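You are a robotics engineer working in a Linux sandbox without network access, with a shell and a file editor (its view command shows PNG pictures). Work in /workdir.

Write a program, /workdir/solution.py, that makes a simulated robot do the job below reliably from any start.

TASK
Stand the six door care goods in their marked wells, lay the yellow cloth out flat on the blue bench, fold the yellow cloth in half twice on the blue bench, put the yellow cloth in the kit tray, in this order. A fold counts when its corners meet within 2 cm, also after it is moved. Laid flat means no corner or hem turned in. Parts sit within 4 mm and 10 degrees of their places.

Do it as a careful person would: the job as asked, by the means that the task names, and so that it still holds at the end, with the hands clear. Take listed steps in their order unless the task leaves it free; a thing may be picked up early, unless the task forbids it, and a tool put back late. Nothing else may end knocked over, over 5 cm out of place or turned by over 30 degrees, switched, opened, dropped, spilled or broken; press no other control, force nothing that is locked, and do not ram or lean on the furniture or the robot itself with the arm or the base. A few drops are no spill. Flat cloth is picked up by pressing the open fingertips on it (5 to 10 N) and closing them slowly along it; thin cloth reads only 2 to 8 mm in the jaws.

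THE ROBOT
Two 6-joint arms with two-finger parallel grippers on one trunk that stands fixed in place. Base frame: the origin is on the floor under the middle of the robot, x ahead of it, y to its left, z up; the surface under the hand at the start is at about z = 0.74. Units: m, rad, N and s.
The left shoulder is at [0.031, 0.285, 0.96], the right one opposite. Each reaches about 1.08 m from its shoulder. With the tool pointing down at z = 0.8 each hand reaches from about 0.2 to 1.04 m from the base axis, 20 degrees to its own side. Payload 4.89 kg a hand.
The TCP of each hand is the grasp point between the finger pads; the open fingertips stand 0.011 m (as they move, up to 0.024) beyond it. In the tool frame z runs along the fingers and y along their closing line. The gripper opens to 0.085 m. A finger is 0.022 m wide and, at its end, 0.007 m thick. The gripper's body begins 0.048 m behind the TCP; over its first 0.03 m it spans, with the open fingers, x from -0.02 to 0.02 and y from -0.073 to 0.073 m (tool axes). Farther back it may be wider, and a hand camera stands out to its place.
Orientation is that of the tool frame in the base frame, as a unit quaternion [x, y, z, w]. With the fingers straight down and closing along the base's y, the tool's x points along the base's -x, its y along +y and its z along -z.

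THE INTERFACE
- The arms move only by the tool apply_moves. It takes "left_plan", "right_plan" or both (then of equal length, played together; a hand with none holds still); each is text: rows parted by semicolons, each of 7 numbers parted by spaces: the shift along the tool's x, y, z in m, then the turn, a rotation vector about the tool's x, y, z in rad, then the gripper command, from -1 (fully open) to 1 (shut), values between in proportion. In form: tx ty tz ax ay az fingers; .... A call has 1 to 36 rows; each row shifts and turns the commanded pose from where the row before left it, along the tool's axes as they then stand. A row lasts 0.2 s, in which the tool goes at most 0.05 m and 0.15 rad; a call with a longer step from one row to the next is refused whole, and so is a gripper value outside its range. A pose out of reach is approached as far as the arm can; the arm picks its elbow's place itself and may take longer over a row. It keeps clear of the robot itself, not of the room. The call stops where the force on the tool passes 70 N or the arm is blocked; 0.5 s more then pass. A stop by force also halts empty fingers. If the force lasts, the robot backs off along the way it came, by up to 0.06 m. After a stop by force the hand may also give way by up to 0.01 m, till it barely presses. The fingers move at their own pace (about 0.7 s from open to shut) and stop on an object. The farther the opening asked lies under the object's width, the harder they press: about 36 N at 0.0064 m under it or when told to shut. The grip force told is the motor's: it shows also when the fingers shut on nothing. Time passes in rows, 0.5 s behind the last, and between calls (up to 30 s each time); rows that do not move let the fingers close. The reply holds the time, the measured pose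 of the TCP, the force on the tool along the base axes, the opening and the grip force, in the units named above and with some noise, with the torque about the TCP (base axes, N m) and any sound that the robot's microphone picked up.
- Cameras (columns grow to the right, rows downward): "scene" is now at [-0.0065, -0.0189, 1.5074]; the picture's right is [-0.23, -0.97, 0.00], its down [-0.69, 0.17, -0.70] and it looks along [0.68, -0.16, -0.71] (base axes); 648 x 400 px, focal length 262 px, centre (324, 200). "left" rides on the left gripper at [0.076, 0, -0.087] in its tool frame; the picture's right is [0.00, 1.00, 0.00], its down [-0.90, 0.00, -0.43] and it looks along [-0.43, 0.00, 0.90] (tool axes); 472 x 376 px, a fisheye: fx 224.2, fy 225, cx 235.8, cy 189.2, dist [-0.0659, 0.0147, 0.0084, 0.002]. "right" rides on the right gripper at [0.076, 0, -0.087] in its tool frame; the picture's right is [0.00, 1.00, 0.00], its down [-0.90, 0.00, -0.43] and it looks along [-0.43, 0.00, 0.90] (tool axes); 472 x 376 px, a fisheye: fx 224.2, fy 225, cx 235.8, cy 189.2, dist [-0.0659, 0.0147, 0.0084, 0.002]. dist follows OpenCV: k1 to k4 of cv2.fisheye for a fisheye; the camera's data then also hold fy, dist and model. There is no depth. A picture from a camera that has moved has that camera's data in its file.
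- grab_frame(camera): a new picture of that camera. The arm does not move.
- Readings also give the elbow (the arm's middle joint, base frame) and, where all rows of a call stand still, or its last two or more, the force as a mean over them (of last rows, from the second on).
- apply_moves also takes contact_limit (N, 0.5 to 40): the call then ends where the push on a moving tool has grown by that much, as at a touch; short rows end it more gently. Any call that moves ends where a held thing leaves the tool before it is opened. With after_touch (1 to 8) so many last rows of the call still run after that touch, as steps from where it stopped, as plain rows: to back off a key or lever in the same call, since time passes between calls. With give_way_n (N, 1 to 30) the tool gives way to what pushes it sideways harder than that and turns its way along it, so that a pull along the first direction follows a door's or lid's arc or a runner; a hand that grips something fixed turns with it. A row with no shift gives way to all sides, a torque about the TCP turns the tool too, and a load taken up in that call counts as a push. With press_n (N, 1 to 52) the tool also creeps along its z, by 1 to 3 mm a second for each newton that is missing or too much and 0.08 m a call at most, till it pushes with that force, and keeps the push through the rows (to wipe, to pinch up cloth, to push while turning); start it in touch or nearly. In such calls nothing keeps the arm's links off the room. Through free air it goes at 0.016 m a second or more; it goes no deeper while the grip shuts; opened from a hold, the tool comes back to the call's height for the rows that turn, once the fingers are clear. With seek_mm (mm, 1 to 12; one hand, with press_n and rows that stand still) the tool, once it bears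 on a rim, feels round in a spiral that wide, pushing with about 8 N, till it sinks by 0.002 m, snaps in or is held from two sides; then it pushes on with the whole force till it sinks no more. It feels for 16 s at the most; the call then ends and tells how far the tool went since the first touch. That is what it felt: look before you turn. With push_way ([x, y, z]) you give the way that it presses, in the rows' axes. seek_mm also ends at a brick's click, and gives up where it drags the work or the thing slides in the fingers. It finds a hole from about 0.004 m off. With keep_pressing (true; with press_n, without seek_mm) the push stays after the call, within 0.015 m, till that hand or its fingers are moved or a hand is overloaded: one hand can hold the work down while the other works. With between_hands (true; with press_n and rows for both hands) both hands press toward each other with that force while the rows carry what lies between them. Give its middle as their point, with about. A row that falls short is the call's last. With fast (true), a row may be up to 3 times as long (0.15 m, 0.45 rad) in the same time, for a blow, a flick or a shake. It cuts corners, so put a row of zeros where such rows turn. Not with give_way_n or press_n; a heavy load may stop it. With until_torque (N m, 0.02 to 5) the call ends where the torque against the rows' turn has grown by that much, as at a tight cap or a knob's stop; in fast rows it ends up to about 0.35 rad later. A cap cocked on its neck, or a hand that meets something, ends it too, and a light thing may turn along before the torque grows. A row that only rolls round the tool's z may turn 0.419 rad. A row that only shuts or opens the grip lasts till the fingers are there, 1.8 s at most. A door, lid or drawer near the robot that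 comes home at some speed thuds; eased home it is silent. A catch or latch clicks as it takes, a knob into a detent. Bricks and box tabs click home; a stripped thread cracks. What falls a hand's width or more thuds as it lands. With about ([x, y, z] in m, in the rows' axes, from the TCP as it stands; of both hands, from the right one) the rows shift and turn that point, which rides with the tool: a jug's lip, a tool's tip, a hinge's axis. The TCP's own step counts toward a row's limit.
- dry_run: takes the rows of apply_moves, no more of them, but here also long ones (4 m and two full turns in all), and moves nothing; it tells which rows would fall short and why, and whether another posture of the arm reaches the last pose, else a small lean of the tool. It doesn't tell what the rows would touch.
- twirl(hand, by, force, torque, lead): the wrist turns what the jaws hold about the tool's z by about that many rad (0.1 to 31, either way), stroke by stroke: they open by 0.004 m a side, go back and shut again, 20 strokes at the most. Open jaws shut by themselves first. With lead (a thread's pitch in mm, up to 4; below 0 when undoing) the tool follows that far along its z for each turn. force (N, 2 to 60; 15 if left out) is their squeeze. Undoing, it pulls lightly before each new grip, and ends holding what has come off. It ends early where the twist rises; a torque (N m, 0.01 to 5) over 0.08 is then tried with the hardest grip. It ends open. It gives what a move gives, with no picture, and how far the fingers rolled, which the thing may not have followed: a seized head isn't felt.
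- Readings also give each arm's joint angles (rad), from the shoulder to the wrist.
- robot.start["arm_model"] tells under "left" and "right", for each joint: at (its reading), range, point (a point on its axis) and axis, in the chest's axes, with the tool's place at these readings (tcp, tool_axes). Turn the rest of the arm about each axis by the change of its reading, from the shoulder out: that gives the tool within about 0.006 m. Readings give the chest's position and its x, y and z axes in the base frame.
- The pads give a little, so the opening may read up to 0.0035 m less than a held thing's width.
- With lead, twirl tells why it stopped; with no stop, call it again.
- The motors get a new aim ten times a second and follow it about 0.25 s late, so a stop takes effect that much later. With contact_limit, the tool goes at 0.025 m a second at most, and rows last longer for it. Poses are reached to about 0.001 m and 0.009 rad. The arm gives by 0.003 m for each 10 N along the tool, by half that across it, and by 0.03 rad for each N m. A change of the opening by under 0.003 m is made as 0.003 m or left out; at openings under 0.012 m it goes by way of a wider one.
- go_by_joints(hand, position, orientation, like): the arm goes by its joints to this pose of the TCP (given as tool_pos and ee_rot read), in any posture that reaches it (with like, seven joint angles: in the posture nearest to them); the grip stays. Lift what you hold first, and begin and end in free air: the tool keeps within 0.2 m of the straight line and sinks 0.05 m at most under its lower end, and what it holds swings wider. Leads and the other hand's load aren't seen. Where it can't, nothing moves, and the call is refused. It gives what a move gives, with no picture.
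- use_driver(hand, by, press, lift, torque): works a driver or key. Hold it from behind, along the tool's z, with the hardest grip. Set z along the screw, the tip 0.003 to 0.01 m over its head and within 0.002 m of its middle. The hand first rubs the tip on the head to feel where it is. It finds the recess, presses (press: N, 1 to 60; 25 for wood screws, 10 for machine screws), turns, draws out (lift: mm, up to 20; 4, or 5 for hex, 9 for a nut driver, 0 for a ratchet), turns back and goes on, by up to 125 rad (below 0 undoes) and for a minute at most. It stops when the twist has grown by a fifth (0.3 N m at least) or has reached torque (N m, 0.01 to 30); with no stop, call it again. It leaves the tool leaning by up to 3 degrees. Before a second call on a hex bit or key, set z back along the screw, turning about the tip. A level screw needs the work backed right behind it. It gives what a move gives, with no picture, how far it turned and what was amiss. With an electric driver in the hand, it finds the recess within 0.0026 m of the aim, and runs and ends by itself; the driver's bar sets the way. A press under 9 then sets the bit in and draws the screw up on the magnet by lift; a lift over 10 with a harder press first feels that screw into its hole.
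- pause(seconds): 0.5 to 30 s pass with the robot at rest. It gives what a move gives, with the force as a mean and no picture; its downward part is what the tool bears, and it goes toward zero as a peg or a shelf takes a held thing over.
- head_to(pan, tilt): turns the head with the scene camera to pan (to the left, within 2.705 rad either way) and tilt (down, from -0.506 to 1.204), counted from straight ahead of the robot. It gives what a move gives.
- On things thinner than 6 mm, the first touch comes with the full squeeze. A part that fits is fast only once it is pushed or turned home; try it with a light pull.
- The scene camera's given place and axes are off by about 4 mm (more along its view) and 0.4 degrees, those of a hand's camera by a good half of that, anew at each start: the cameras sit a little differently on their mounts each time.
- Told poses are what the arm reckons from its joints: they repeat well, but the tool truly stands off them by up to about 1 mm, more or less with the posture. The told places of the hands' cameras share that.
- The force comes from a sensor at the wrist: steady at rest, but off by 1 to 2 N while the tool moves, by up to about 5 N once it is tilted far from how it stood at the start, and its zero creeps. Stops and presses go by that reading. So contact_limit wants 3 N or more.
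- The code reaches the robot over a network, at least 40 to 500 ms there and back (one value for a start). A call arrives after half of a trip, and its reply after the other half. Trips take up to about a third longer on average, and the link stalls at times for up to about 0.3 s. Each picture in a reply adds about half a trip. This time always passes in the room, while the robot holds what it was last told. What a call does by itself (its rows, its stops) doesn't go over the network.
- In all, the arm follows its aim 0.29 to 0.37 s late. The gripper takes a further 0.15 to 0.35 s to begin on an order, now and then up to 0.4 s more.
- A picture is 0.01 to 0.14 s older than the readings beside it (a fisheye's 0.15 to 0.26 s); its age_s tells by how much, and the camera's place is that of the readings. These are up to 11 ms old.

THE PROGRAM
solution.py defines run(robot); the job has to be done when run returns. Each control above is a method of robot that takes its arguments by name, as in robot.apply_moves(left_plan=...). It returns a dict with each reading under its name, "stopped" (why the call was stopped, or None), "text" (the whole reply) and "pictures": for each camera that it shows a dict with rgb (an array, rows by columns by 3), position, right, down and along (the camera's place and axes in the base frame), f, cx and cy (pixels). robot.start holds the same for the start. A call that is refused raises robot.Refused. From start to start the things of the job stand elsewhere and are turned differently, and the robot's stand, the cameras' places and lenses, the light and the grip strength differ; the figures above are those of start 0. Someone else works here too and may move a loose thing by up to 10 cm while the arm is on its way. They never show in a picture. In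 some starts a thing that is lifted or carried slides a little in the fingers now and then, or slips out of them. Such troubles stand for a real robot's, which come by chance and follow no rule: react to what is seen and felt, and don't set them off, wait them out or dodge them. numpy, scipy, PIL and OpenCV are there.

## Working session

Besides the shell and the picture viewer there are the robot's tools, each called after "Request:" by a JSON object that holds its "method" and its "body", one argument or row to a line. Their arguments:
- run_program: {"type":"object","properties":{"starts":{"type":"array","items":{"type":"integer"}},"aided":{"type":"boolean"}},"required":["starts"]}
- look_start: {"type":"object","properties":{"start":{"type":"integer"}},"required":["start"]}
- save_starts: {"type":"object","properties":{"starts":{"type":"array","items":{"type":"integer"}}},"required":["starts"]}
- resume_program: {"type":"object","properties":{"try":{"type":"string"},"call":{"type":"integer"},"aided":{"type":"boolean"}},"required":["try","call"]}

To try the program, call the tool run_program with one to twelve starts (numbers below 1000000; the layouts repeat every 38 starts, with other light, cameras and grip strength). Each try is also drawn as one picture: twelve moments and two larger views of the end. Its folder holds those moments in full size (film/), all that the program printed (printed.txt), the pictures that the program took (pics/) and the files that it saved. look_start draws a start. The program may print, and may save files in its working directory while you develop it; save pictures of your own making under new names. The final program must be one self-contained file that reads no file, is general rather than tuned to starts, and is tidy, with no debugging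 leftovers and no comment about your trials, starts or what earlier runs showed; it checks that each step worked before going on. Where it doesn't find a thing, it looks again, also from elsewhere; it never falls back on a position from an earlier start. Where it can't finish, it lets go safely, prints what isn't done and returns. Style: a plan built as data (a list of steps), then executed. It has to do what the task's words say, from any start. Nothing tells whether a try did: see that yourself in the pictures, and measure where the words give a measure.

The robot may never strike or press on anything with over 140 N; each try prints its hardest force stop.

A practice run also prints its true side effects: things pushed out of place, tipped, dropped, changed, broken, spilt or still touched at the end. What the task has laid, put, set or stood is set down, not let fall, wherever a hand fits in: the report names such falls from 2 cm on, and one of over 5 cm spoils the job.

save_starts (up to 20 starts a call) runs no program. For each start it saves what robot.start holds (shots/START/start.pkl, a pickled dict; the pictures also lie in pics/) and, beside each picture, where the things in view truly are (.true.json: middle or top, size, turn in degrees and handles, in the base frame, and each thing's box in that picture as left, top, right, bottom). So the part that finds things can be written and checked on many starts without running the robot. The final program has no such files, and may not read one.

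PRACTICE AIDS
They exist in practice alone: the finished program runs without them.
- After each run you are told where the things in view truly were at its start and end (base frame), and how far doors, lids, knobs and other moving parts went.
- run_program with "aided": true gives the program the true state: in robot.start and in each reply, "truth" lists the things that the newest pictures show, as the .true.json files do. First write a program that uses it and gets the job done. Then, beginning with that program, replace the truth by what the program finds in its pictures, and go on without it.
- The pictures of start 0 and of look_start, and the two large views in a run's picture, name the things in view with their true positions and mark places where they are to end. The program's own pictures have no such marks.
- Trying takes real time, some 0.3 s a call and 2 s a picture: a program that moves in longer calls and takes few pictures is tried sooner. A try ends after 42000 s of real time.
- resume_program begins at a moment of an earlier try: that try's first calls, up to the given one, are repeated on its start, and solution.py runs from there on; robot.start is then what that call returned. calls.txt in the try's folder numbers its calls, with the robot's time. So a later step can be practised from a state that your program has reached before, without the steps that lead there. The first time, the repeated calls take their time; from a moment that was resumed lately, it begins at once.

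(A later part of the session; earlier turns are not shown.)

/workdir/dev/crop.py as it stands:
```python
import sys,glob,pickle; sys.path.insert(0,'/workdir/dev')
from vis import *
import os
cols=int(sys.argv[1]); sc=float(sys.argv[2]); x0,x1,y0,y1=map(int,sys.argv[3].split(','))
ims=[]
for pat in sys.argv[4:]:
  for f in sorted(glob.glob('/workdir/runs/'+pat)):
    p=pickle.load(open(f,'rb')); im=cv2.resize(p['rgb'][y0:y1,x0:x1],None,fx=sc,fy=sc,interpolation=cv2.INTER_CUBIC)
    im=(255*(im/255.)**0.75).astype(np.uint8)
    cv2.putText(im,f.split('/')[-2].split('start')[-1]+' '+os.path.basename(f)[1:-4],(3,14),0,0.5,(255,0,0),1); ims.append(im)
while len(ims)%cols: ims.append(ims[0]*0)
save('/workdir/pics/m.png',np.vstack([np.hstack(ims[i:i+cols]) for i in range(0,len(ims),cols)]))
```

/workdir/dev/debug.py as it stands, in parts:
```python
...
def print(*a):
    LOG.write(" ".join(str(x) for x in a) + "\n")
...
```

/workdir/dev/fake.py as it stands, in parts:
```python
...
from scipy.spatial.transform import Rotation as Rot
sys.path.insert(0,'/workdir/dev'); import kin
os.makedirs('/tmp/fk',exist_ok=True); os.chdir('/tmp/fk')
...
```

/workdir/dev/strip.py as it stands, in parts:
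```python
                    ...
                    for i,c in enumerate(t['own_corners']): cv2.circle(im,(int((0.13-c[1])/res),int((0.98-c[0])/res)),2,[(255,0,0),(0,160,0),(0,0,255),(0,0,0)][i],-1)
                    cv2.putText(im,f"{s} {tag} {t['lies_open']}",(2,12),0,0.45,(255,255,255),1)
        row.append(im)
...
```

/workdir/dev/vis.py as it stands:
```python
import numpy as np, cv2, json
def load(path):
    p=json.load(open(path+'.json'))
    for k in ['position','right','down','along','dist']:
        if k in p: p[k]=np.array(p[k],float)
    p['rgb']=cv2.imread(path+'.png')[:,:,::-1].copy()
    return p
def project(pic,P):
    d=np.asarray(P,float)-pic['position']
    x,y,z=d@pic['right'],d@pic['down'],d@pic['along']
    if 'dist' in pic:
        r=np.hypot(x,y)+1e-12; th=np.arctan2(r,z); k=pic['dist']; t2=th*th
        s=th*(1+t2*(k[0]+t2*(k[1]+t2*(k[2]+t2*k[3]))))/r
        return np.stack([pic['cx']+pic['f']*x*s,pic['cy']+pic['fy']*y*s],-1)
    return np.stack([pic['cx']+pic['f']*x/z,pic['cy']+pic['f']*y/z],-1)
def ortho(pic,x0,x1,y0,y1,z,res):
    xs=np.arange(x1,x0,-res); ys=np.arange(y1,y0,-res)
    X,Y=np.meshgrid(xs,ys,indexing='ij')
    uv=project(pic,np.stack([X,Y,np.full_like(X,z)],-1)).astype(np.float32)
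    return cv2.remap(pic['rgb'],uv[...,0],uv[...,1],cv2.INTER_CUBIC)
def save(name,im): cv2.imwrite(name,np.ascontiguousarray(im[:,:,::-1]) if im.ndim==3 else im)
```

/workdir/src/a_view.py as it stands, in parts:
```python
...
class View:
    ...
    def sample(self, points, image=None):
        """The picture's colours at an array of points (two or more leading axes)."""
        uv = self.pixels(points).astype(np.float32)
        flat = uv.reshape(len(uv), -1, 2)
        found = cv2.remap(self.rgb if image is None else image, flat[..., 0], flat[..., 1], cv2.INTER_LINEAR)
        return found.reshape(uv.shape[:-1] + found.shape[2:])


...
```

View /workdir/pics/m.png

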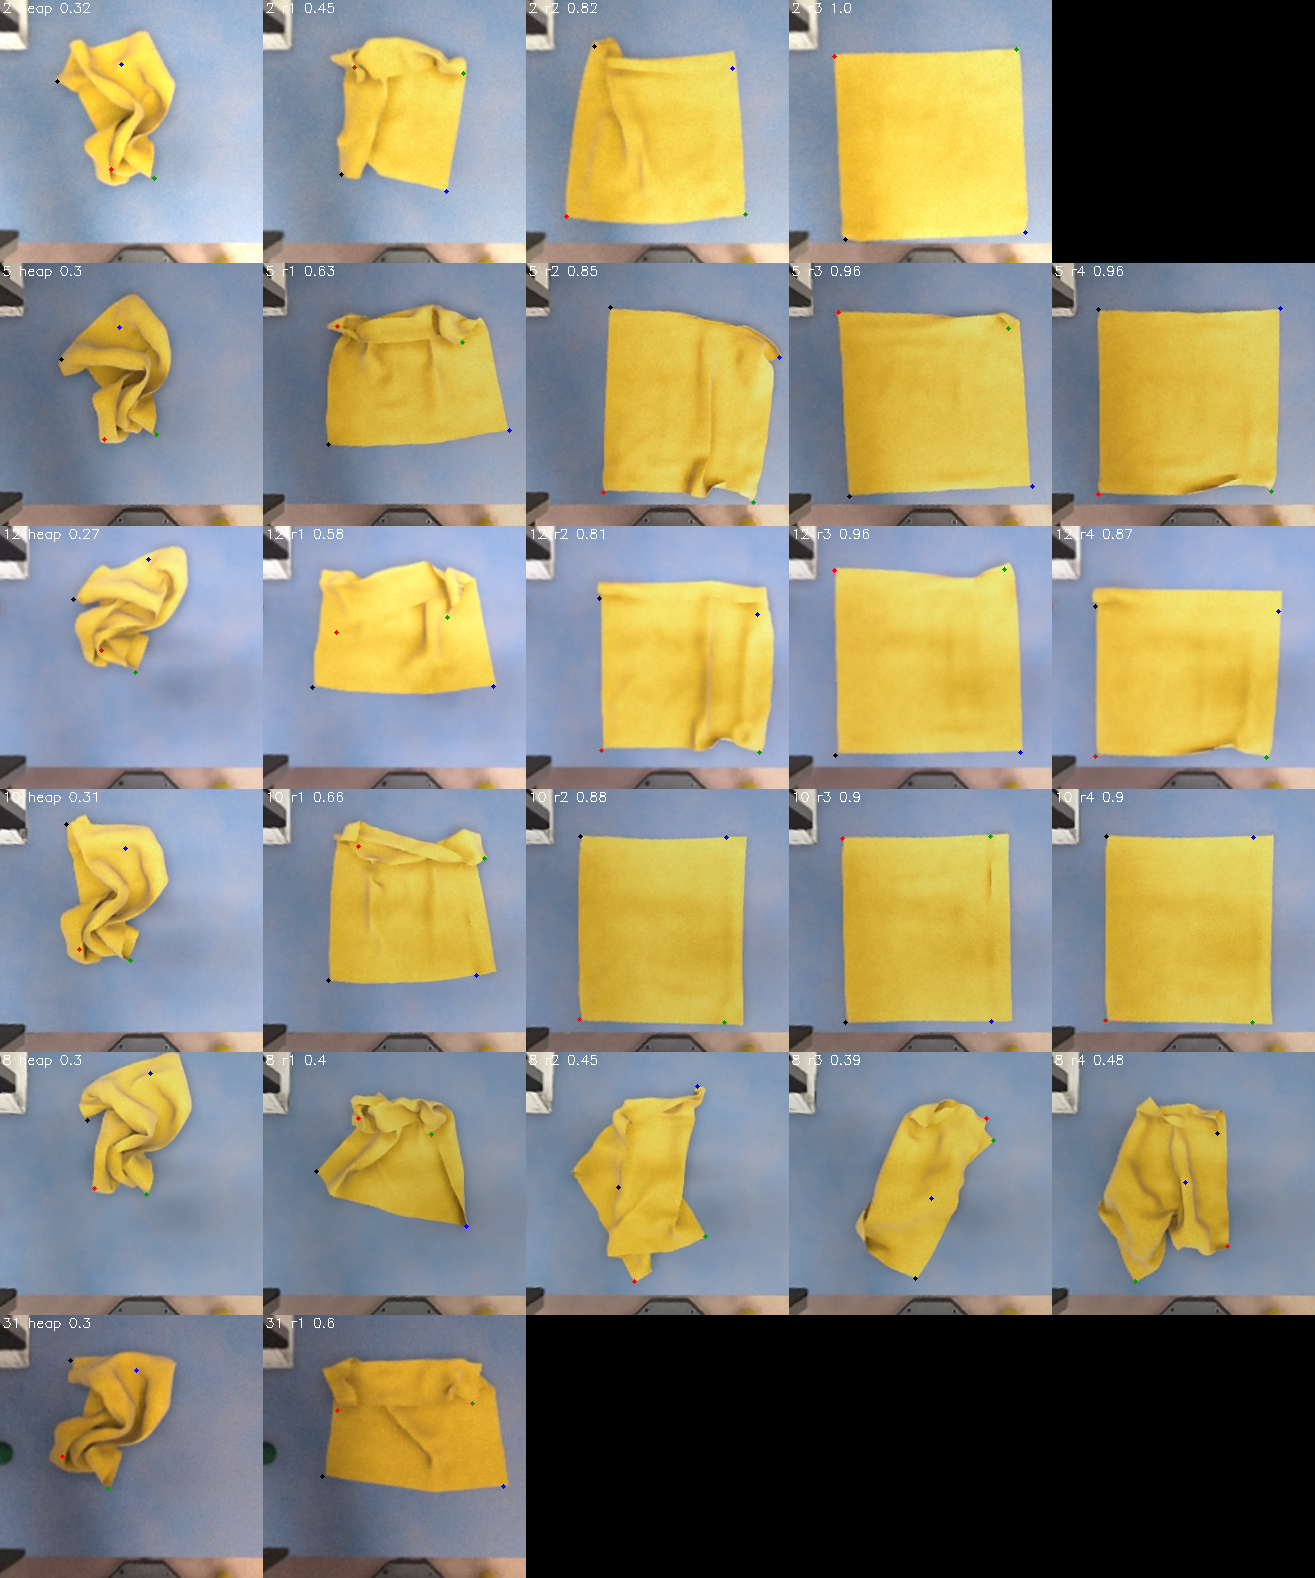

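```bash
cd /workdir; awk '/== r3/,/== r4/' runs/017_start12/log.txt | cut -c1-230; echo; awk '/== r1/,/FAILED/' runs/017_start31/log.txt | cut -c1-230
```

```text
== r3
  t=157.1 l [0.5991 0.1791 0.9596] e1.3 w=0.0489 g=0.1 F=[-0.6, 0.2, -0.1] r [ 0.7598 -0.0703  1.0104] e0.5 w=0.0853 g=0.1 F=[-0.2, -0.8, -0.3]   (4s)
CLOTH r3 [[0.909, 0.057, 0.742], [0.91, -0.215, 0.759], [0.618, -0.241, 0.741], [0.613, 0.055, 0.741]] 0.759 0.96
OUTLINE area 1.0 len [0.3002 0.2913 0.2733 0.2961] blunt [0.0035 0.0052 0.0019 0.0025] waves [0.0013 0.0184 0.0022 0.0011] corners [[0.616, 0.053], [0.916, 0.058], [0.894, -0.233], [0.621, -0.244]]
== g3
  t=160.6 l [0.6519 0.0326 0.7943] e0.5 w=0.0000 g=18.0 F=[-0.7, 0.0, 0.0] r [ 0.6572 -0.2242  0.7949] e1.3 w=0.0000 g=19.0 F=[-0.2, -0.9, 0.1]   (4s)
  t=162.2 l [0.6522 0.0325 0.7666] e0.6 w=0.0000 g=18.4 F=[-1.1, 0.1, 0.1] r [ 0.6563 -0.2232  0.7659] e0.5 w=0.0000 g=18.1 F=[0.0, -0.6, 0.2]   (4s)
  t=163.9 l [0.6523 0.0326 0.765 ] e1.6 w=0.0000 g=18.1 F=[-2.0, 0.2, 6.0] r [ 0.6565 -0.2231  0.765 ] e0.9 w=0.0000 g=19.0 F=[-0.7, -1.0, 4.7] {'press_n': 4}  (10s)
  t=165.8 l [0.6048 0.0322 0.7651] e0.9 w=0.0000 g=17.7 F=[0.2, 0.2, 3.0] r [ 0.6056 -0.223   0.7651] e1.8 w=0.0000 g=18.0 F=[0.8, -0.1, 4.3] {'press_n': 4}  (12s)
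  t=167.3 l [0.6024 0.0326 0.8124] e2.3 w=0.0000 g=18.1 F=[-0.6, -0.2, -0.7] r [ 0.6028 -0.2232  0.8122] e2.2 w=0.0000 g=18.4 F=[0.3, -0.7, -0.7]   (8s)
  t=169.7 l [0.6014 0.1804 0.9602] e1.5 w=0.0504 g=0.2 F=[-1.0, -0.5, -0.2] r [ 0.6207 -0.0706  1.0102] e0.9 w=0.0853 g=0.0 F=[-0.5, -0.6, -0.1]   (4s)
OUTLINE area 0.91 len [0.3375 0.292  0.2026 0.3017] blunt [0.0041 0.0542 0.0036 0.0085] waves [0.0011 0.0791 0.0454 0.1349] corners [[0.584, 0.053], [0.922, 0.053], [0.78, -0.202], [0.583, -0.249]]
  t=172.6 l [0.5505 0.0353 0.887 ] e0.9 w=0.0504 g=0.0 F=[-1.1, 1.0, 0.0] r [ 0.5497 -0.2276  0.8874] e1.0 w=0.0504 g=0.1 F=[-0.2, 0.4, 0.0]   (4s)
  t=175.2 l [0.5325 0.0371 0.7485] e1.4 w=0.0504 g=0.1 F=[-1.6, 1.2, -1.3] r [ 0.5322 -0.2264  0.7486] e0.9 w=0.0504 g=0.0 F=[-1.1, 0.8, -0.3]   (5s)
  t=176.9 l [0.5778 0.0357 0.7469] e0.8 w=0.0504 g=0.0 F=[-2.1, 0.7, -1.0] r [ 0.5783 -0.2272  0.7464] e0.6 w=0.0504 g=0.0 F=[-1.2, 0.4, -0.6]   (5s)
  t=178.4 l [0.5777 0.0359 0.7674] e0.8 w=0.0507 g=0.0 F=[-1.6, 0.7, -1.4] r [ 0.577  -0.2271  0.7676] e1.0 w=0.0504 g=0.1 F=[-1.0, 0.5, -0.7]   (6s)
  t=180.8 l [0.5653 0.0363 0.7526] e0.4 w=0.0088 g=22.8 F=[-2.3, 1.3, -1.0] r [ 0.5658 -0.2267  0.7533] e0.9 w=0.0016 g=23.1 F=[-0.2, 0.5, 1.6]   (14s)
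  t=183.6 l [0.5652 0.0362 0.7526] e0.1 w=0.0091 g=21.0 F=[-1.7, 0.5, -1.0]   (18s)
  t=184.9 l [0.5578 0.0353 0.7798] e0.8 w=0.0091 g=20.7 F=[-1.9, 0.7, -1.0] r [ 0.5574 -0.2276  0.7794] e1.0 w=0.0016 g=22.3 F=[-0.9, 0.7, -0.7]   (9s)
  t=188.0 l [0.7014 0.0419 1.094 ] e1.5 w=0.0083 g=19.8 F=[-0.7, -0.2, -0.2] r [ 0.7007 -0.2214  1.0948] e1.1 w=0.0016 g=23.0 F=[0.0, -0.5, -0.1]   (24s)
  t=193.3 l [0.8694 0.0424 0.7935] e1.2 w=0.0083 g=20.0 F=[-0.5, -0.1, 0.2] r [ 0.869  -0.2208  0.7937] e0.8 w=0.0016 g=23.2 F=[-0.3, -0.5, 0.1]   (41s)
  t=195.3 l [0.8694 0.0423 0.7937] e0.2 w=0.0164 g=0.1 F=[-1.0, 0.1, 0.4] r [ 0.8689 -0.2207  0.7938] e0.2 w=0.0156 g=0.1 F=[-0.3, -0.7, 0.0]   (11s)
  t=197.1 l [0.9025 0.0409 0.7816] e1.0 w=0.0164 g=0.1 F=[-1.4, 0.2, -0.2] r [ 0.902  -0.2217  0.78  ] e1.0 w=0.0156 g=0.1 F=[-0.8, -0.6, -0.2]   (3s)
  t=198.4 l [0.9025 0.0417 0.8006] e0.4 w=0.0403 g=0.0 F=[-1.0, 0.5, 0.2] r [ 0.9031 -0.2218  0.8013] e0.7 w=0.0395 g=0.1 F=[-0.3, -0.1, -0.4]   (2s)
  t=200.4 l [0.8602 0.0499 0.9212] e0.4 w=0.0403 g=0.0 F=[-0.7, -0.2, -0.3] r [ 0.8598 -0.2294  0.9217] e0.7 w=0.0395 g=0.1 F=[-0.6, -0.5, -0.4]   (3s)
== r4

== r1
  t=47.0 l [0.5999 0.1801 0.9603] e0.3 w=0.0504 g=0.0 F=[0.2, -0.6, -0.1] r [ 0.7606 -0.0699  1.0105] e0.8 w=0.0853 g=0.0 F=[0.1, 0.2, 0.0]   (6s)
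CLOTH r1 [[0.828, 0.011, 0.749], [0.839, -0.206, 0.741], [0.705, -0.255, 0.741], [0.721, 0.035, 0.745]] 0.77 0.6
OUTLINE area 0.642 len [0.189  0.2441 0.222  0.2983] blunt [0.0068 0.003  0.0162 0.0165] waves [0.0166 0.0051 0.1275 0.0113] corners [[0.718, 0.032], [0.907, 0.013], [0.911, -0.231], [0.692, -0.265]]
== g1
  t=50.1 l [0.7566 0.0081 0.794 ] e0.3 w=0.0000 g=30.5 F=[-0.2, -0.1, 0.8] r [ 0.7413 -0.2413  0.7942] e1.1 w=0.0000 g=30.9 F=[-0.4, 0.1, 0.4]   (10s)
  t=51.4 l [0.7567 0.0081 0.7664] e0.4 w=0.0000 g=30.5 F=[0.1, -0.2, 0.2] r [ 0.7418 -0.242   0.7655] e0.5 w=0.0000 g=30.1 F=[0.1, 0.1, 0.2]   (7s)
  t=52.7 l [0.757  0.0078 0.7649] e1.6 w=0.0000 g=29.9 F=[-1.1, 0.4, 5.5] r [ 0.7421 -0.2419  0.7651] e0.5 w=0.0000 g=30.5 F=[-1.1, 0.0, 6.3] {'press_n': 4}  (13s)
  t=56.0 l [0.6049 0.0212 0.7649] e1.4 w=0.0000 g=30.7 F=[1.9, -0.7, 3.9] r [ 0.6037 -0.231   0.7652] e1.0 w=0.0000 g=31.1 F=[1.3, -0.1, 4.0] {'press_n': 4}  (36s)
  t=57.3 l [0.6027 0.0203 0.812 ] e2.4 w=0.0000 g=30.9 F=[0.2, 0.2, 0.1] r [ 0.6033 -0.2303  0.8125] e1.7 w=0.0000 g=30.5 F=[0.2, 0.4, -0.1]   (11s)
  t=59.4 l [0.6003 0.179  0.9612] e1.6 w=0.0497 g=0.1 F=[-0.2, -0.5, -0.1] r [ 0.6194 -0.0711  1.0101] e1.3 w=0.0848 g=0.1 F=[0.1, 0.0, -0.1]   (8s)
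OUTLINE area 0.594 len [0.177  0.3141 0.2307 0.214 ] blunt [0.0043 0.0013 0.0807 0.0013] waves [0.0176 0.0051 0.0595 0.005 ] corners [[0.579, 0.043], [0.755, 0.031], [0.786, -0.282], [0.584, -0.171]]
  t=61.7 l [0.5513 0.0253 0.8877] e0.9 w=0.0497 g=0.1 F=[-0.2, 1.2, 1.3] r [ 0.5513 -0.1576  0.888 ] e1.2 w=0.0507 g=0.0 F=[0.3, 0.0, 0.5]   (5s)
  t=64.0 l [0.532  0.0247 0.748 ] e0.4 w=0.0497 g=0.0 F=[-0.8, 2.7, 2.0] r [ 0.5311 -0.1569  0.7484] e0.7 w=0.0507 g=0.1 F=[1.0, 0.4, 1.1]   (6s)
  t=65.5 l [0.5773 0.0243 0.7463] e0.9 w=0.0497 g=0.0 F=[-1.2, 2.5, 1.9] r [ 0.5778 -0.1575  0.7461] e0.5 w=0.0507 g=0.1 F=[0.4, 0.4, 0.9]   (8s)
  t=66.8 l [0.5787 0.0252 0.7681] e0.9 w=0.0497 g=0.0 F=[-0.5, 2.5, 1.1] r [ 0.5777 -0.1575  0.768 ] e0.5 w=0.0507 g=0.1 F=[1.0, 0.2, 0.8]   (11s)
  t=68.9 l [0.5643 0.025  0.7525] e0.8 w=0.0016 g=37.5 F=[-0.5, 2.8, 3.3] r [ 0.5654 -0.1564  0.7534] e0.9 w=0.0000 g=29.0 F=[1.4, 0.3, 1.3]   (19s)
TROUBLE a hand has no cloth
  t=70.0 l [0.5594 0.025  0.7929] e0.4 w=0.0016 g=37.9 F=[-0.1, 2.3, 1.4] r [ 0.5605 -0.1559  0.7931] e0.6 w=0.0000 g=29.2 F=[1.2, 0.2, 0.2]   (11s)
  t=76.0 l [0.8665 0.0076 0.7925] e0.2 w=0.0016 g=37.7 F=[-0.3, 0.2, -0.2] r [ 0.8658 -0.1889  0.793 ] e1.6 w=0.0000 g=29.5 F=[-0.2, 0.3, 0.3]   (62s)
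FAILED a hand has no cloth
```

```bash
cd /workdir; for s in 2 4 5 10 12 13 21 27 34 36; do echo "-- $s"; grep -A7 "CLOTH r[1-4]" runs/017_start$s/log.txt | grep -E "CLOTH" | cut -c7-200;  done | head -60; python3 dev/crop.py 5 0.7 60,420,20,360 '017_start12/*_g[123]_*' '017_start2/*_g[12]_*' '017_start31/*_g1_*' '017_start5/*_g[123]_*' '017_start13/*_g[12]_*' '017_start4/*_g[12]_*' '017_start21/*_g[12]_*'
```

```text
-- 2
r1 [[0.872, -0.017, 0.741], [0.862, -0.19, 0.744], [0.674, -0.163, 0.741], [0.701, 0.005, 0.746]] 0.782 0.45
r2 [[0.634, 0.065, 0.741], [0.637, -0.221, 0.741], [0.871, -0.2, 0.742], [0.905, 0.02, 0.754]] 0.768 0.82
r3 [[0.889, 0.057, 0.743], [0.9, -0.234, 0.746], [0.608, -0.248, 0.741], [0.597, 0.04, 0.741]] 0.748 1.0
-- 4
r1 [[0.861, -0.028, 0.744], [0.838, -0.143, 0.741], [0.738, -0.159, 0.742], [0.736, 0.028, 0.741]] 0.782 0.41
r2 [[0.636, 0.007, 0.742], [0.679, -0.279, 0.741], [0.869, -0.174, 0.746], [0.852, 0.028, 0.741]] 0.763 0.74
r3 [[0.895, 0.055, 0.756], [0.904, -0.231, 0.744], [0.61, -0.237, 0.741], [0.61, 0.057, 0.741]] 0.756 0.98
-- 5
r1 [[0.878, 0.011, 0.765], [0.853, -0.189, 0.742], [0.712, -0.265, 0.741], [0.689, 0.026, 0.746]] 0.779 0.63
r2 [[0.612, 0.006, 0.741], [0.597, -0.234, 0.741], [0.829, -0.276, 0.755], [0.908, -0.005, 0.741]] 0.769 0.85
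r3 [[0.9, 0.051, 0.75], [0.875, -0.221, 0.758], [0.622, -0.259, 0.741], [0.607, 0.034, 0.741]] 0.758 0.96
r4 [[0.61, 0.056, 0.741], [0.614, -0.222, 0.741], [0.907, -0.235, 0.741], [0.905, 0.056, 0.741]] 0.754 0.96
-- 10
r1 [[0.888, -0.023, 0.761], [0.868, -0.225, 0.744], [0.682, -0.211, 0.745], [0.673, 0.025, 0.741]] 0.768 0.66
r2 [[0.611, 0.045, 0.741], [0.606, -0.188, 0.741], [0.902, -0.19, 0.741], [0.904, 0.043, 0.742]] 0.752 0.88
r3 [[0.901, 0.044, 0.742], [0.904, -0.193, 0.746], [0.608, -0.194, 0.742], [0.606, 0.04, 0.741]] 0.748 0.9
r4 [[0.61, 0.045, 0.741], [0.606, -0.19, 0.741], [0.903, -0.192, 0.741], [0.904, 0.043, 0.742]] 0.747 0.9
-- 12
r1 [[0.81, 0.013, 0.741], [0.834, -0.165, 0.748], [0.723, -0.239, 0.741], [0.721, 0.051, 0.741]] 0.78 0.58
r2 [[0.621, 0.009, 0.741], [0.617, -0.243, 0.741], [0.839, -0.24, 0.741], [0.864, 0.012, 0.758]] 0.76 0.81
r3 [[0.909, 0.057, 0.742], [0.91, -0.215, 0.759], [0.618, -0.241, 0.741], [0.613, 0.055, 0.741]] 0.759 0.96
r4 [[0.611, 0.06, 0.741], [0.609, -0.213, 0.741], [0.844, -0.233, 0.742], [0.852, 0.061, 0.754]] 0.754 0.87
-- 13
r1 [[0.881, 0.013, 0.756], [0.885, -0.2, 0.747], [0.688, -0.235, 0.745], [0.729, 0.051, 0.741]] 0.764 0.65
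r2 [[0.613, 0.053, 0.741], [0.611, -0.232, 0.749], [0.853, -0.238, 0.743], [0.877, 0.044, 0.77]] 0.77 0.89
r3 [[0.905, 0.051, 0.741], [0.897, -0.237, 0.748], [0.606, -0.238, 0.741], [0.614, 0.059, 0.741]] 0.753 0.99
-- 21
r1 [[0.835, -0.035, 0.758], [0.852, -0.163, 0.741], [0.682, -0.209, 0.741], [0.712, -0.02, 0.752]] 0.785 0.44
r2 [[0.612, 0.025, 0.741], [0.642, -0.261, 0.742], [0.878, -0.241, 0.746], [0.862, 0.047, 0.748]] 0.759 0.89
r3 [[0.9, 0.057, 0.741], [0.894, -0.237, 0.745], [0.6, -0.232, 0.741], [0.605, 0.058, 0.741]] 0.747 1.0
-- 27
r1 [[0.872, -0.027, 0.742], [0.856, -0.174, 0.774], [0.715, -0.272, 0.743], [0.68, -0.017, 0.741]] 0.787 0.55
r2 [[0.612, 0.058, 0.741], [0.61, -0.224, 0.746], [0.899, -0.234, 0.741], [0.905, 0.053, 0.742]] 0.75 0.97
-- 34
r1 [[0.881, 0.008, 0.742], [0.862, -0.203, 0.744], [0.694, -0.222, 0.741], [0.759, 0.055, 0.741]] 0.786 0.53
r2 [[0.622, 0.011, 0.741], [0.634, -0.224, 0.753], [0.853, -0.261, 0.741], [0.911, 0.008, 0.749]] 0.768 0.8
r3 [[0.907, 0.052, 0.749], [0.906, -0.239, 0.746], [0.61, -0.244, 0.741], [0.614, 0.049, 0.741]] 0.749 0.98
-- 36
r1 [[0.827, 0.005, 0.741], [0.821, -0.21, 0.757], [0.683, -0.231, 0.741], [0.719, 0.059, 0.741]] 0.777 0.63
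r2 [[0.618, 0.029, 0.741], [0.598, -0.255, 0.741], [0.874, -0.199, 0.741], [0.912, 0.006, 0.741]] 0.762 0.91
r3 [[0.901, 0.055, 0.745], [0.897, -0.236, 0.742], [0.603, -0.234, 0.741], [0.606, 0.059, 0.741]] 0.747 0.99
```

View /workdir/pics/m.png

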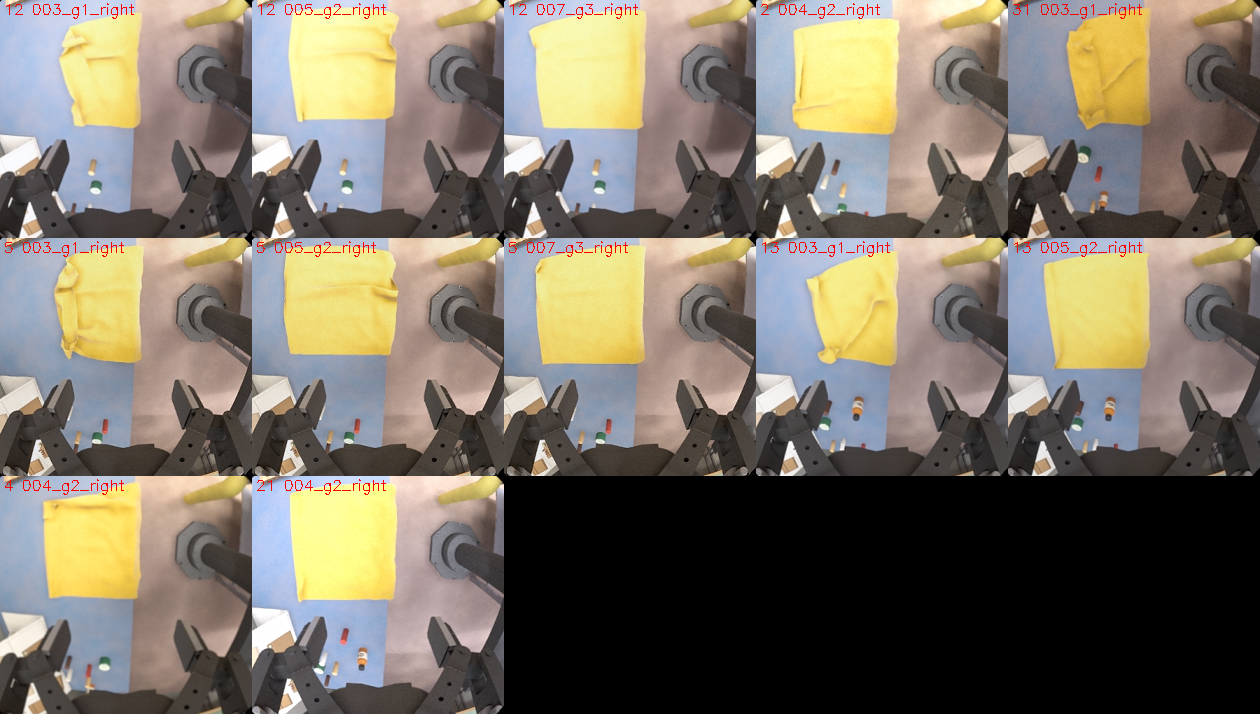

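```bash
cd /workdir; for s in 2 4 5 8 10 12 13 21 27 31 34 36; do echo -n "$s: "; grep -E "^==|l \[0\.56[0-9]+ +-?[0-9.]+ +0\.75[0-9 ]*\]" runs/017_start$s/log.txt | sed -E 's/.*l \[.*w=([0-9.]+).* r \[.*w=([0-9.]+).*/(\1,\2)/; s/.*l \[.*w=([0-9.]+).*/(\1)/' | tr '\n' ' ' | sed 's/== //g; s/0\.00//g'; echo; done; python3 - <<'E'
import pickle,glob
for f in sorted(glob.glob('/workdir/runs/017_start*/d*_g*right.pkl')):
    p=pickle.load(open(f,'rb'))
    for t in p['truth']:
        if t['name']=='yellow cloth': print(f.split('/')[-2][9:],f.split('_')[-2],[c for c in t['own_corners'] if c[0]<0.62])
E
```

```text
2: heap r1 r2 g2 (15,15) r3 gf1 (87,15) (87) fold1 gfail 
4: heap r1 r2 g2 (20,15) r3 gf1 (15,15) fold1 fold1p fold2 fold2p end 
5: heap r1 g1 (15,19) r2 g2 r3 g3 (15,15) r4 gf1 (19,19) fold1 fold1p gfail 
8: heap r1 r2 r3 r4 gfail 
10: heap r1 g1 (15,19) r2 g2 (15,19) r3 g3 (15,19) r4 gf1 (15,19) fold1 fold1p fold2 fold2p end 
12: heap r1 g1 (81,21) (88) r2 g2 (16,16) r3 g3 (88,16) (91) r4 gfail 
13: heap r1 g1 (16,19) r2 g2 (16,0.0102) r3 gf1 (16,16) fold1 fold1p fold2 fold2p end 
21: heap r1 r2 g2 (16,16) r3 gf1 (20,16) fold1 fold1p gfail 
27: heap r1 g1 (14,14) r2 gf1 (0.0101,14) (0.0101) fold1 fold1p fold2 fold2p end 
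31: heap r1 g1 (16,00) gfail 
34: heap r1 g1 (17,21) r2 g2 r3 gf1 (17,17) fold1 fold1p fold2 fold2p end 
36: heap r1 g1 (17,17) r2 g2 (17,17) r3 gf1 (17,17) fold1 fold1p gfail 
10 g1 [[0.568, -0.205, 0.734], [0.569, 0.027, 0.734]]
10 g2 [[0.576, 0.043, 0.728], [0.577, -0.186, 0.731]]
10 g3 [[0.569, -0.193, 0.734], [0.57, 0.04, 0.73]]
10 gf1 [[0.575, 0.044, 0.726], [0.575, -0.19, 0.73]]
10 gf1 [[0.604, -0.191, 0.742], [0.605, 0.045, 0.741]]
12 g1 [[0.575, -0.238, 0.724], [0.574, 0.05, 0.723]]
12 g2 [[0.57, 0.024, 0.726], [0.563, -0.225, 0.729]]
12 g3 [[0.575, -0.24, 0.725], [0.574, 0.055, 0.724]]
13 g1 [[0.575, -0.242, 0.724], [0.576, 0.049, 0.727]]
13 g2 [[0.577, 0.052, 0.722], [0.573, -0.231, 0.732]]
13 gf1 [[0.58, -0.238, 0.725], [0.571, 0.058, 0.731]]
13 gf1 [[0.605, 0.061, 0.741], [0.606, -0.232, 0.745]]
2 g2 [[0.577, 0.064, 0.724], [0.575, -0.22, 0.724]]
2 gf1 [[0.574, -0.246, 0.724], [0.584, 0.039, 0.723]]
2 gf1 [[0.604, 0.06, 0.741], [0.605, -0.23, 0.741]]
21 g2 [[0.573, 0.04, 0.732], [0.576, -0.249, 0.73]]
21 gf1 [[0.574, -0.231, 0.725], [0.584, 0.057, 0.724]]
21 gf1 [[0.607, 0.062, 0.741], [0.604, -0.232, 0.741]]
27 g1 [[0.571, -0.234, 0.738], [0.571, 0.022, 0.728]]
27 gf1 [[0.581, 0.057, 0.726], [0.571, -0.224, 0.734]]
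27 gf1 [[0.593, -0.231, 0.741], [0.599, 0.06, 0.741]]
31 g1 [[0.574, -0.245, 0.725], [0.57, 0.046, 0.731]]
34 g1 [[0.574, -0.232, 0.727], [0.573, 0.054, 0.729]]
34 g2 [[0.574, 0.009, 0.727], [0.567, -0.226, 0.739]]
34 gf1 [[0.572, -0.244, 0.729], [0.576, 0.049, 0.728]]
34 gf1 [[0.606, 0.062, 0.741], [0.607, -0.23, 0.743]]
36 g1 [[0.579, -0.264, 0.732], [0.571, 0.03, 0.728]]
36 g2 [[0.574, 0.035, 0.724], [0.57, -0.249, 0.733]]
36 gf1 [[0.571, -0.234, 0.729], [0.571, 0.059, 0.725]]
36 gf1 [[0.605, 0.064, 0.741], [0.604, -0.231, 0.741]]
4 g2 [[0.582, 0.032, 0.723], [0.58, -0.255, 0.728]]
4 gf1 [[0.573, -0.236, 0.726], [0.571, 0.057, 0.728]]
4 gf1 [[0.598, 0.052, 0.742], [0.608, -0.239, 0.741]]
5 g1 [[0.573, -0.254, 0.73], [0.571, 0.037, 0.728]]
5 g2 [[0.579, 0.015, 0.723], [0.589, -0.224, 0.712]]
5 g3 [[0.574, -0.254, 0.726], [0.571, 0.04, 0.726]]
5 gf1 [[0.583, 0.057, 0.722], [0.589, -0.22, 0.713]]
5 gf1 [[0.613, -0.254, 0.741], [0.603, 0.041, 0.741]]
```

```bash
cd /workdir; python3 - <<'E'
import sys,glob,pickle; sys.path.insert(0,'/workdir/dev')
from vis import *
ims=[]
for s,tag in [(36,'fold1'),(36,'fold1p'),(21,'fold1'),(21,'fold1p'),(4,'fold1p'),(4,'fold2'),(4,'fold2p'),(13,'fold2p')]:
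    f=sorted(glob.glob(f'/workdir/runs/017_start{s}/d*_{tag}_right.pkl'))[-1]
    p=pickle.load(open(f,'rb')); im=ortho(p,0.55,0.80,-0.26,0.08,0.744,0.001)
    cv2.putText(im,f"{s} {tag}",(2,12),0,0.45,(255,255,255),1); ims.append(im)
save('/workdir/pics/m.png',np.vstack([np.hstack(ims[:4]),np.hstack(ims[4:])]))
E
awk '/== fold1p/,/FAILED/' runs/017_start36/log.txt | cut -c1-200 | head -16
python3 - <<'E'
import sys,pickle,numpy as np
sys.path.insert(0,'/workdir/dev'); import kin
ns={}; exec(open('/workdir/src/a_view.py').read()+open('/workdir/src/b_rig.py').read()+open('/workdir/src/d_cloth.py').read(),ns)
st=pickle.load(open('/workdir/shots/5/start.pkl','rb'))
print(st['arm_model']['right']['range'])
for h,y in (('right',-0.22),('right',-0.13),('left',0.04),('left',-0.01)):
  for x in (0.555,0.57,0.59):
    a=kin.Arm(st,h); a.ik(a.tcp,a.R0); out=[]
    for lean in np.arange(0,1.65,0.05):
        p,R,_=ns['finger_pose'](h,(x,y),0.0 if lean>0.9 else 0.1,lean=lean,gap=0.04)
        for _ in range(3): e,room,j=a.ik(p,R)
        if room<0.02: break
    print(h,y,x,round(lean,2),j,a.q.round(2))
E
```

```text
== fold1p
  t=209.7 r [ 0.7787 -0.0809  0.8122] e1.1 w=0.0853 g=0.1 F=[0.0, -0.4, 0.2]   (6s)
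  t=211.4 r [ 0.7784 -0.0821  0.7529] e0.5 w=0.0853 g=0.0 F=[-0.1, -0.1, 0.3]   (3s)
  t=214.0 r [ 0.726  -0.081   0.7531] e0.7 w=0.0853 g=0.1 F=[-0.2, -0.7, 0.7]   (13s)
  t=215.8 r [ 0.7401 -0.0815  0.823 ] e0.5 w=0.0853 g=0.0 F=[-1.1, -0.6, -1.1]   (7s)
  t=219.4 l [0.5995 0.18   0.9603] e0.6 w=0.0496 g=0.0 F=[-0.7, 0.3, 0.8] r [ 0.6195 -0.0625  0.9599] e0.8 w=0.0853 g=0.1 F=[-0.4, -0.4, -0.7]   (5s)
CLOTH fold1p [[0.597, 0.064, 0.741], [0.604, -0.232, 0.741], [0.602, -0.231, 0.742], [0.599, 0.063, 0.742]] 0.747 0.5
OUTLINE area 0.509 len [0.1444 0.2952 0.1459 0.2965] blunt [0.003  0.0012 0.0021 0.0001] waves [0.0016 0.0038 0.0013 0.0016] corners [[0.601, 0.065], [0.745, 0.068], [0.752, -0.227], [0.606, -0.231]]
  t=223.8 r [ 0.7729 -0.0789  0.8117] e1.5 w=0.0853 g=0.0 F=[-1.2, -0.2, 0.7]   (6s)
  t=225.6 r [ 0.7736 -0.0781  0.753 ] e0.8 w=0.0853 g=0.0 F=[-0.4, -0.4, 0.6]   (4s)
  t=228.3 r [ 0.7243 -0.0795  0.7533] e0.4 w=0.0853 g=0.0 F=[-0.4, -1.0, -0.5]   (12s)
  t=230.1 r [ 0.7387 -0.0792  0.823 ] e0.5 w=0.0853 g=0.2 F=[-0.2, -0.5, -0.3]   (7s)
  t=233.7 l [0.5994 0.1799 0.9603] e0.7 w=0.0496 g=0.1 F=[-0.5, -0.5, 0.0] r [ 0.6201 -0.0615  0.9605] e0.5 w=0.0853 g=0.0 F=[-0.1, -1.2, -0.2]   (6s)
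CLOTH fold1p [[0.596, 0.064, 0.741], [0.605, -0.232, 0.741], [0.602, -0.231, 0.742], [0.598, 0.063, 0.742]] 0.749 0.5
OUTLINE area 0.505 len [0.1416 0.2951 0.1468 0.2965] blunt [0.0026 0.0006 0.0023 0.001 ] waves [0.0014 0.0045 0.0011 0.0017] corners [[0.601, 0.065], [0.743, 0.069], [0.753, -0.226], [0.606, -0.232]]
  t=237.9 r [ 0.7728 -0.0776  0.812 ] e1.1 w=0.0853 g=0.1 F=[-0.5, 0.0, 0.2]   (9s)
[[-2.96706, 2.96706], [-1.65806, 1.95477], [0.0, 0.0], [0.03491, 2.86234], [-1.15192, 4.76475], [-2.96706, 2.96706], [-3.05433, 3.05433]]
right -0.22 0.555 1.25 4 [ 0.25  1.26  0.    2.28  4.78  1.81 -1.49]
right -0.22 0.57 1.3 4 [ 0.24  1.28  0.    2.22  4.8   1.8  -1.51]
right -0.22 0.59 1.35 4 [ 0.23  1.3   0.    2.16  4.8   1.79 -1.52]
right -0.13 0.555 1.45 4 [ 0.53  1.34  0.    2.01  4.78  2.09 -1.5 ]
right -0.13 0.57 1.45 4 [ 0.5   1.34  0.    1.98  4.75  2.07 -1.5 ]
right -0.13 0.59 1.5 4 [ 0.48  1.36  0.    1.91  4.77  2.05 -1.53]
left 0.04 0.555 1.6 4 [ 0.72  1.42  0.    1.7   4.73  2.29 -1.6 ]
left 0.04 0.57 1.6 4 [ 0.69  1.42  0.    1.68  4.71  2.27 -1.6 ]
left 0.04 0.59 1.6 4 [ 0.67  1.42  0.    1.65  4.68  2.24 -1.59]
left -0.01 0.555 1.6 4 [ 0.8   1.43  0.    1.58  4.62  2.37 -1.6 ]
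left -0.01 0.57 1.6 4 [ 0.78  1.43  0.    1.56  4.6   2.35 -1.6 ]
left -0.01 0.59 1.6 4 [ 0.75  1.43  0.    1.53  4.57  2.32 -1.6 ]
```

View /workdir/pics/m.png

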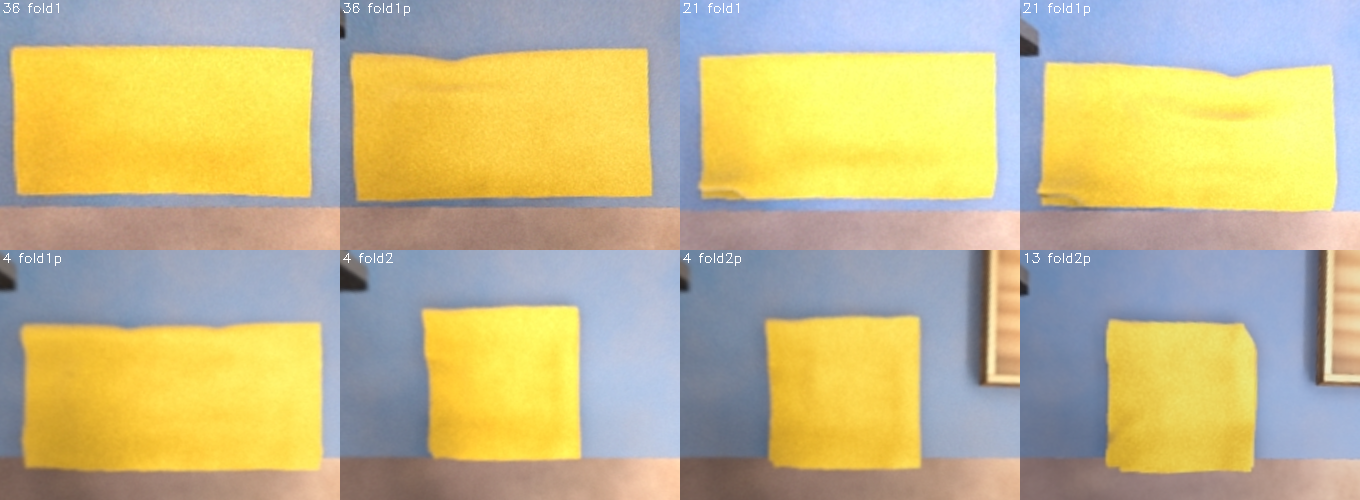

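```bash
cd /workdir
python3 - <<'E'
import sys,glob,pickle; sys.path.insert(0,'/workdir/dev')
from vis import *
ns={}; exec(open('/workdir/src/a_view.py').read(),ns)
ims=[]
for pat in ['017_start12/*_g3_*','017_start31/*_g1_*','017_start21/*_g2_*','017_start2/*_g2_*','017_start4/*_end_*','017_start13/*_heap_*']:
    p=pickle.load(open(glob.glob('runs/'+pat)[0],'rb')); v=ns['View'](p)
    pts=ns['grid'](0.53,1.0,-0.5,0.15,0.741,0.002)[::-1,::-1]
    s=v.sample(pts); r,g,b=np.moveaxis(s,-1,0); y=(np.minimum(r,g)-b)/(np.maximum(r,g)+12)
    im=np.zeros(y.shape+(3,),np.uint8); im[y>0.1]=(0,0,255); im[y>0.15]=(0,200,0); im[y>0.22]=(255,0,0); im[y>0.29]=(255,255,0); im[(y>0.29)&(g<=0.66*r)]=(255,0,255)
    raw=v.sample(pts,p['rgb'][...,:3].astype(np.float32))
    ims.append(np.vstack([np.clip(raw,0,255).astype(np.uint8),im]))
    print(pat,raw[150,110],s[150,110])
save('pics/m.png',np.vstack([np.hstack(ims[:3]),np.hstack(ims[3:])]))
E
```

```text
017_start12/*_g3_* [247.6875  238.84375 132.66309] [195.47287 196.93051 113.24747]
017_start31/*_g1_* [219.14258  165.03125   45.660156] [254.20099 205.90552  60.16137]
017_start21/*_g2_* [254.60156 254.72656 116.875  ] [197.95508 200.10344  90.45102]
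017_start2/*_g2_* [254.40234 246.2461  120.74219] [203.12445 206.14078 110.33896]
017_start4/*_end_* [114.0625 133.625  159.375 ] [109.40071 132.58153 169.51392]
017_start13/*_heap_* [132.5625 154.75   193.4375] [121.07216 143.52083 181.55234]
```

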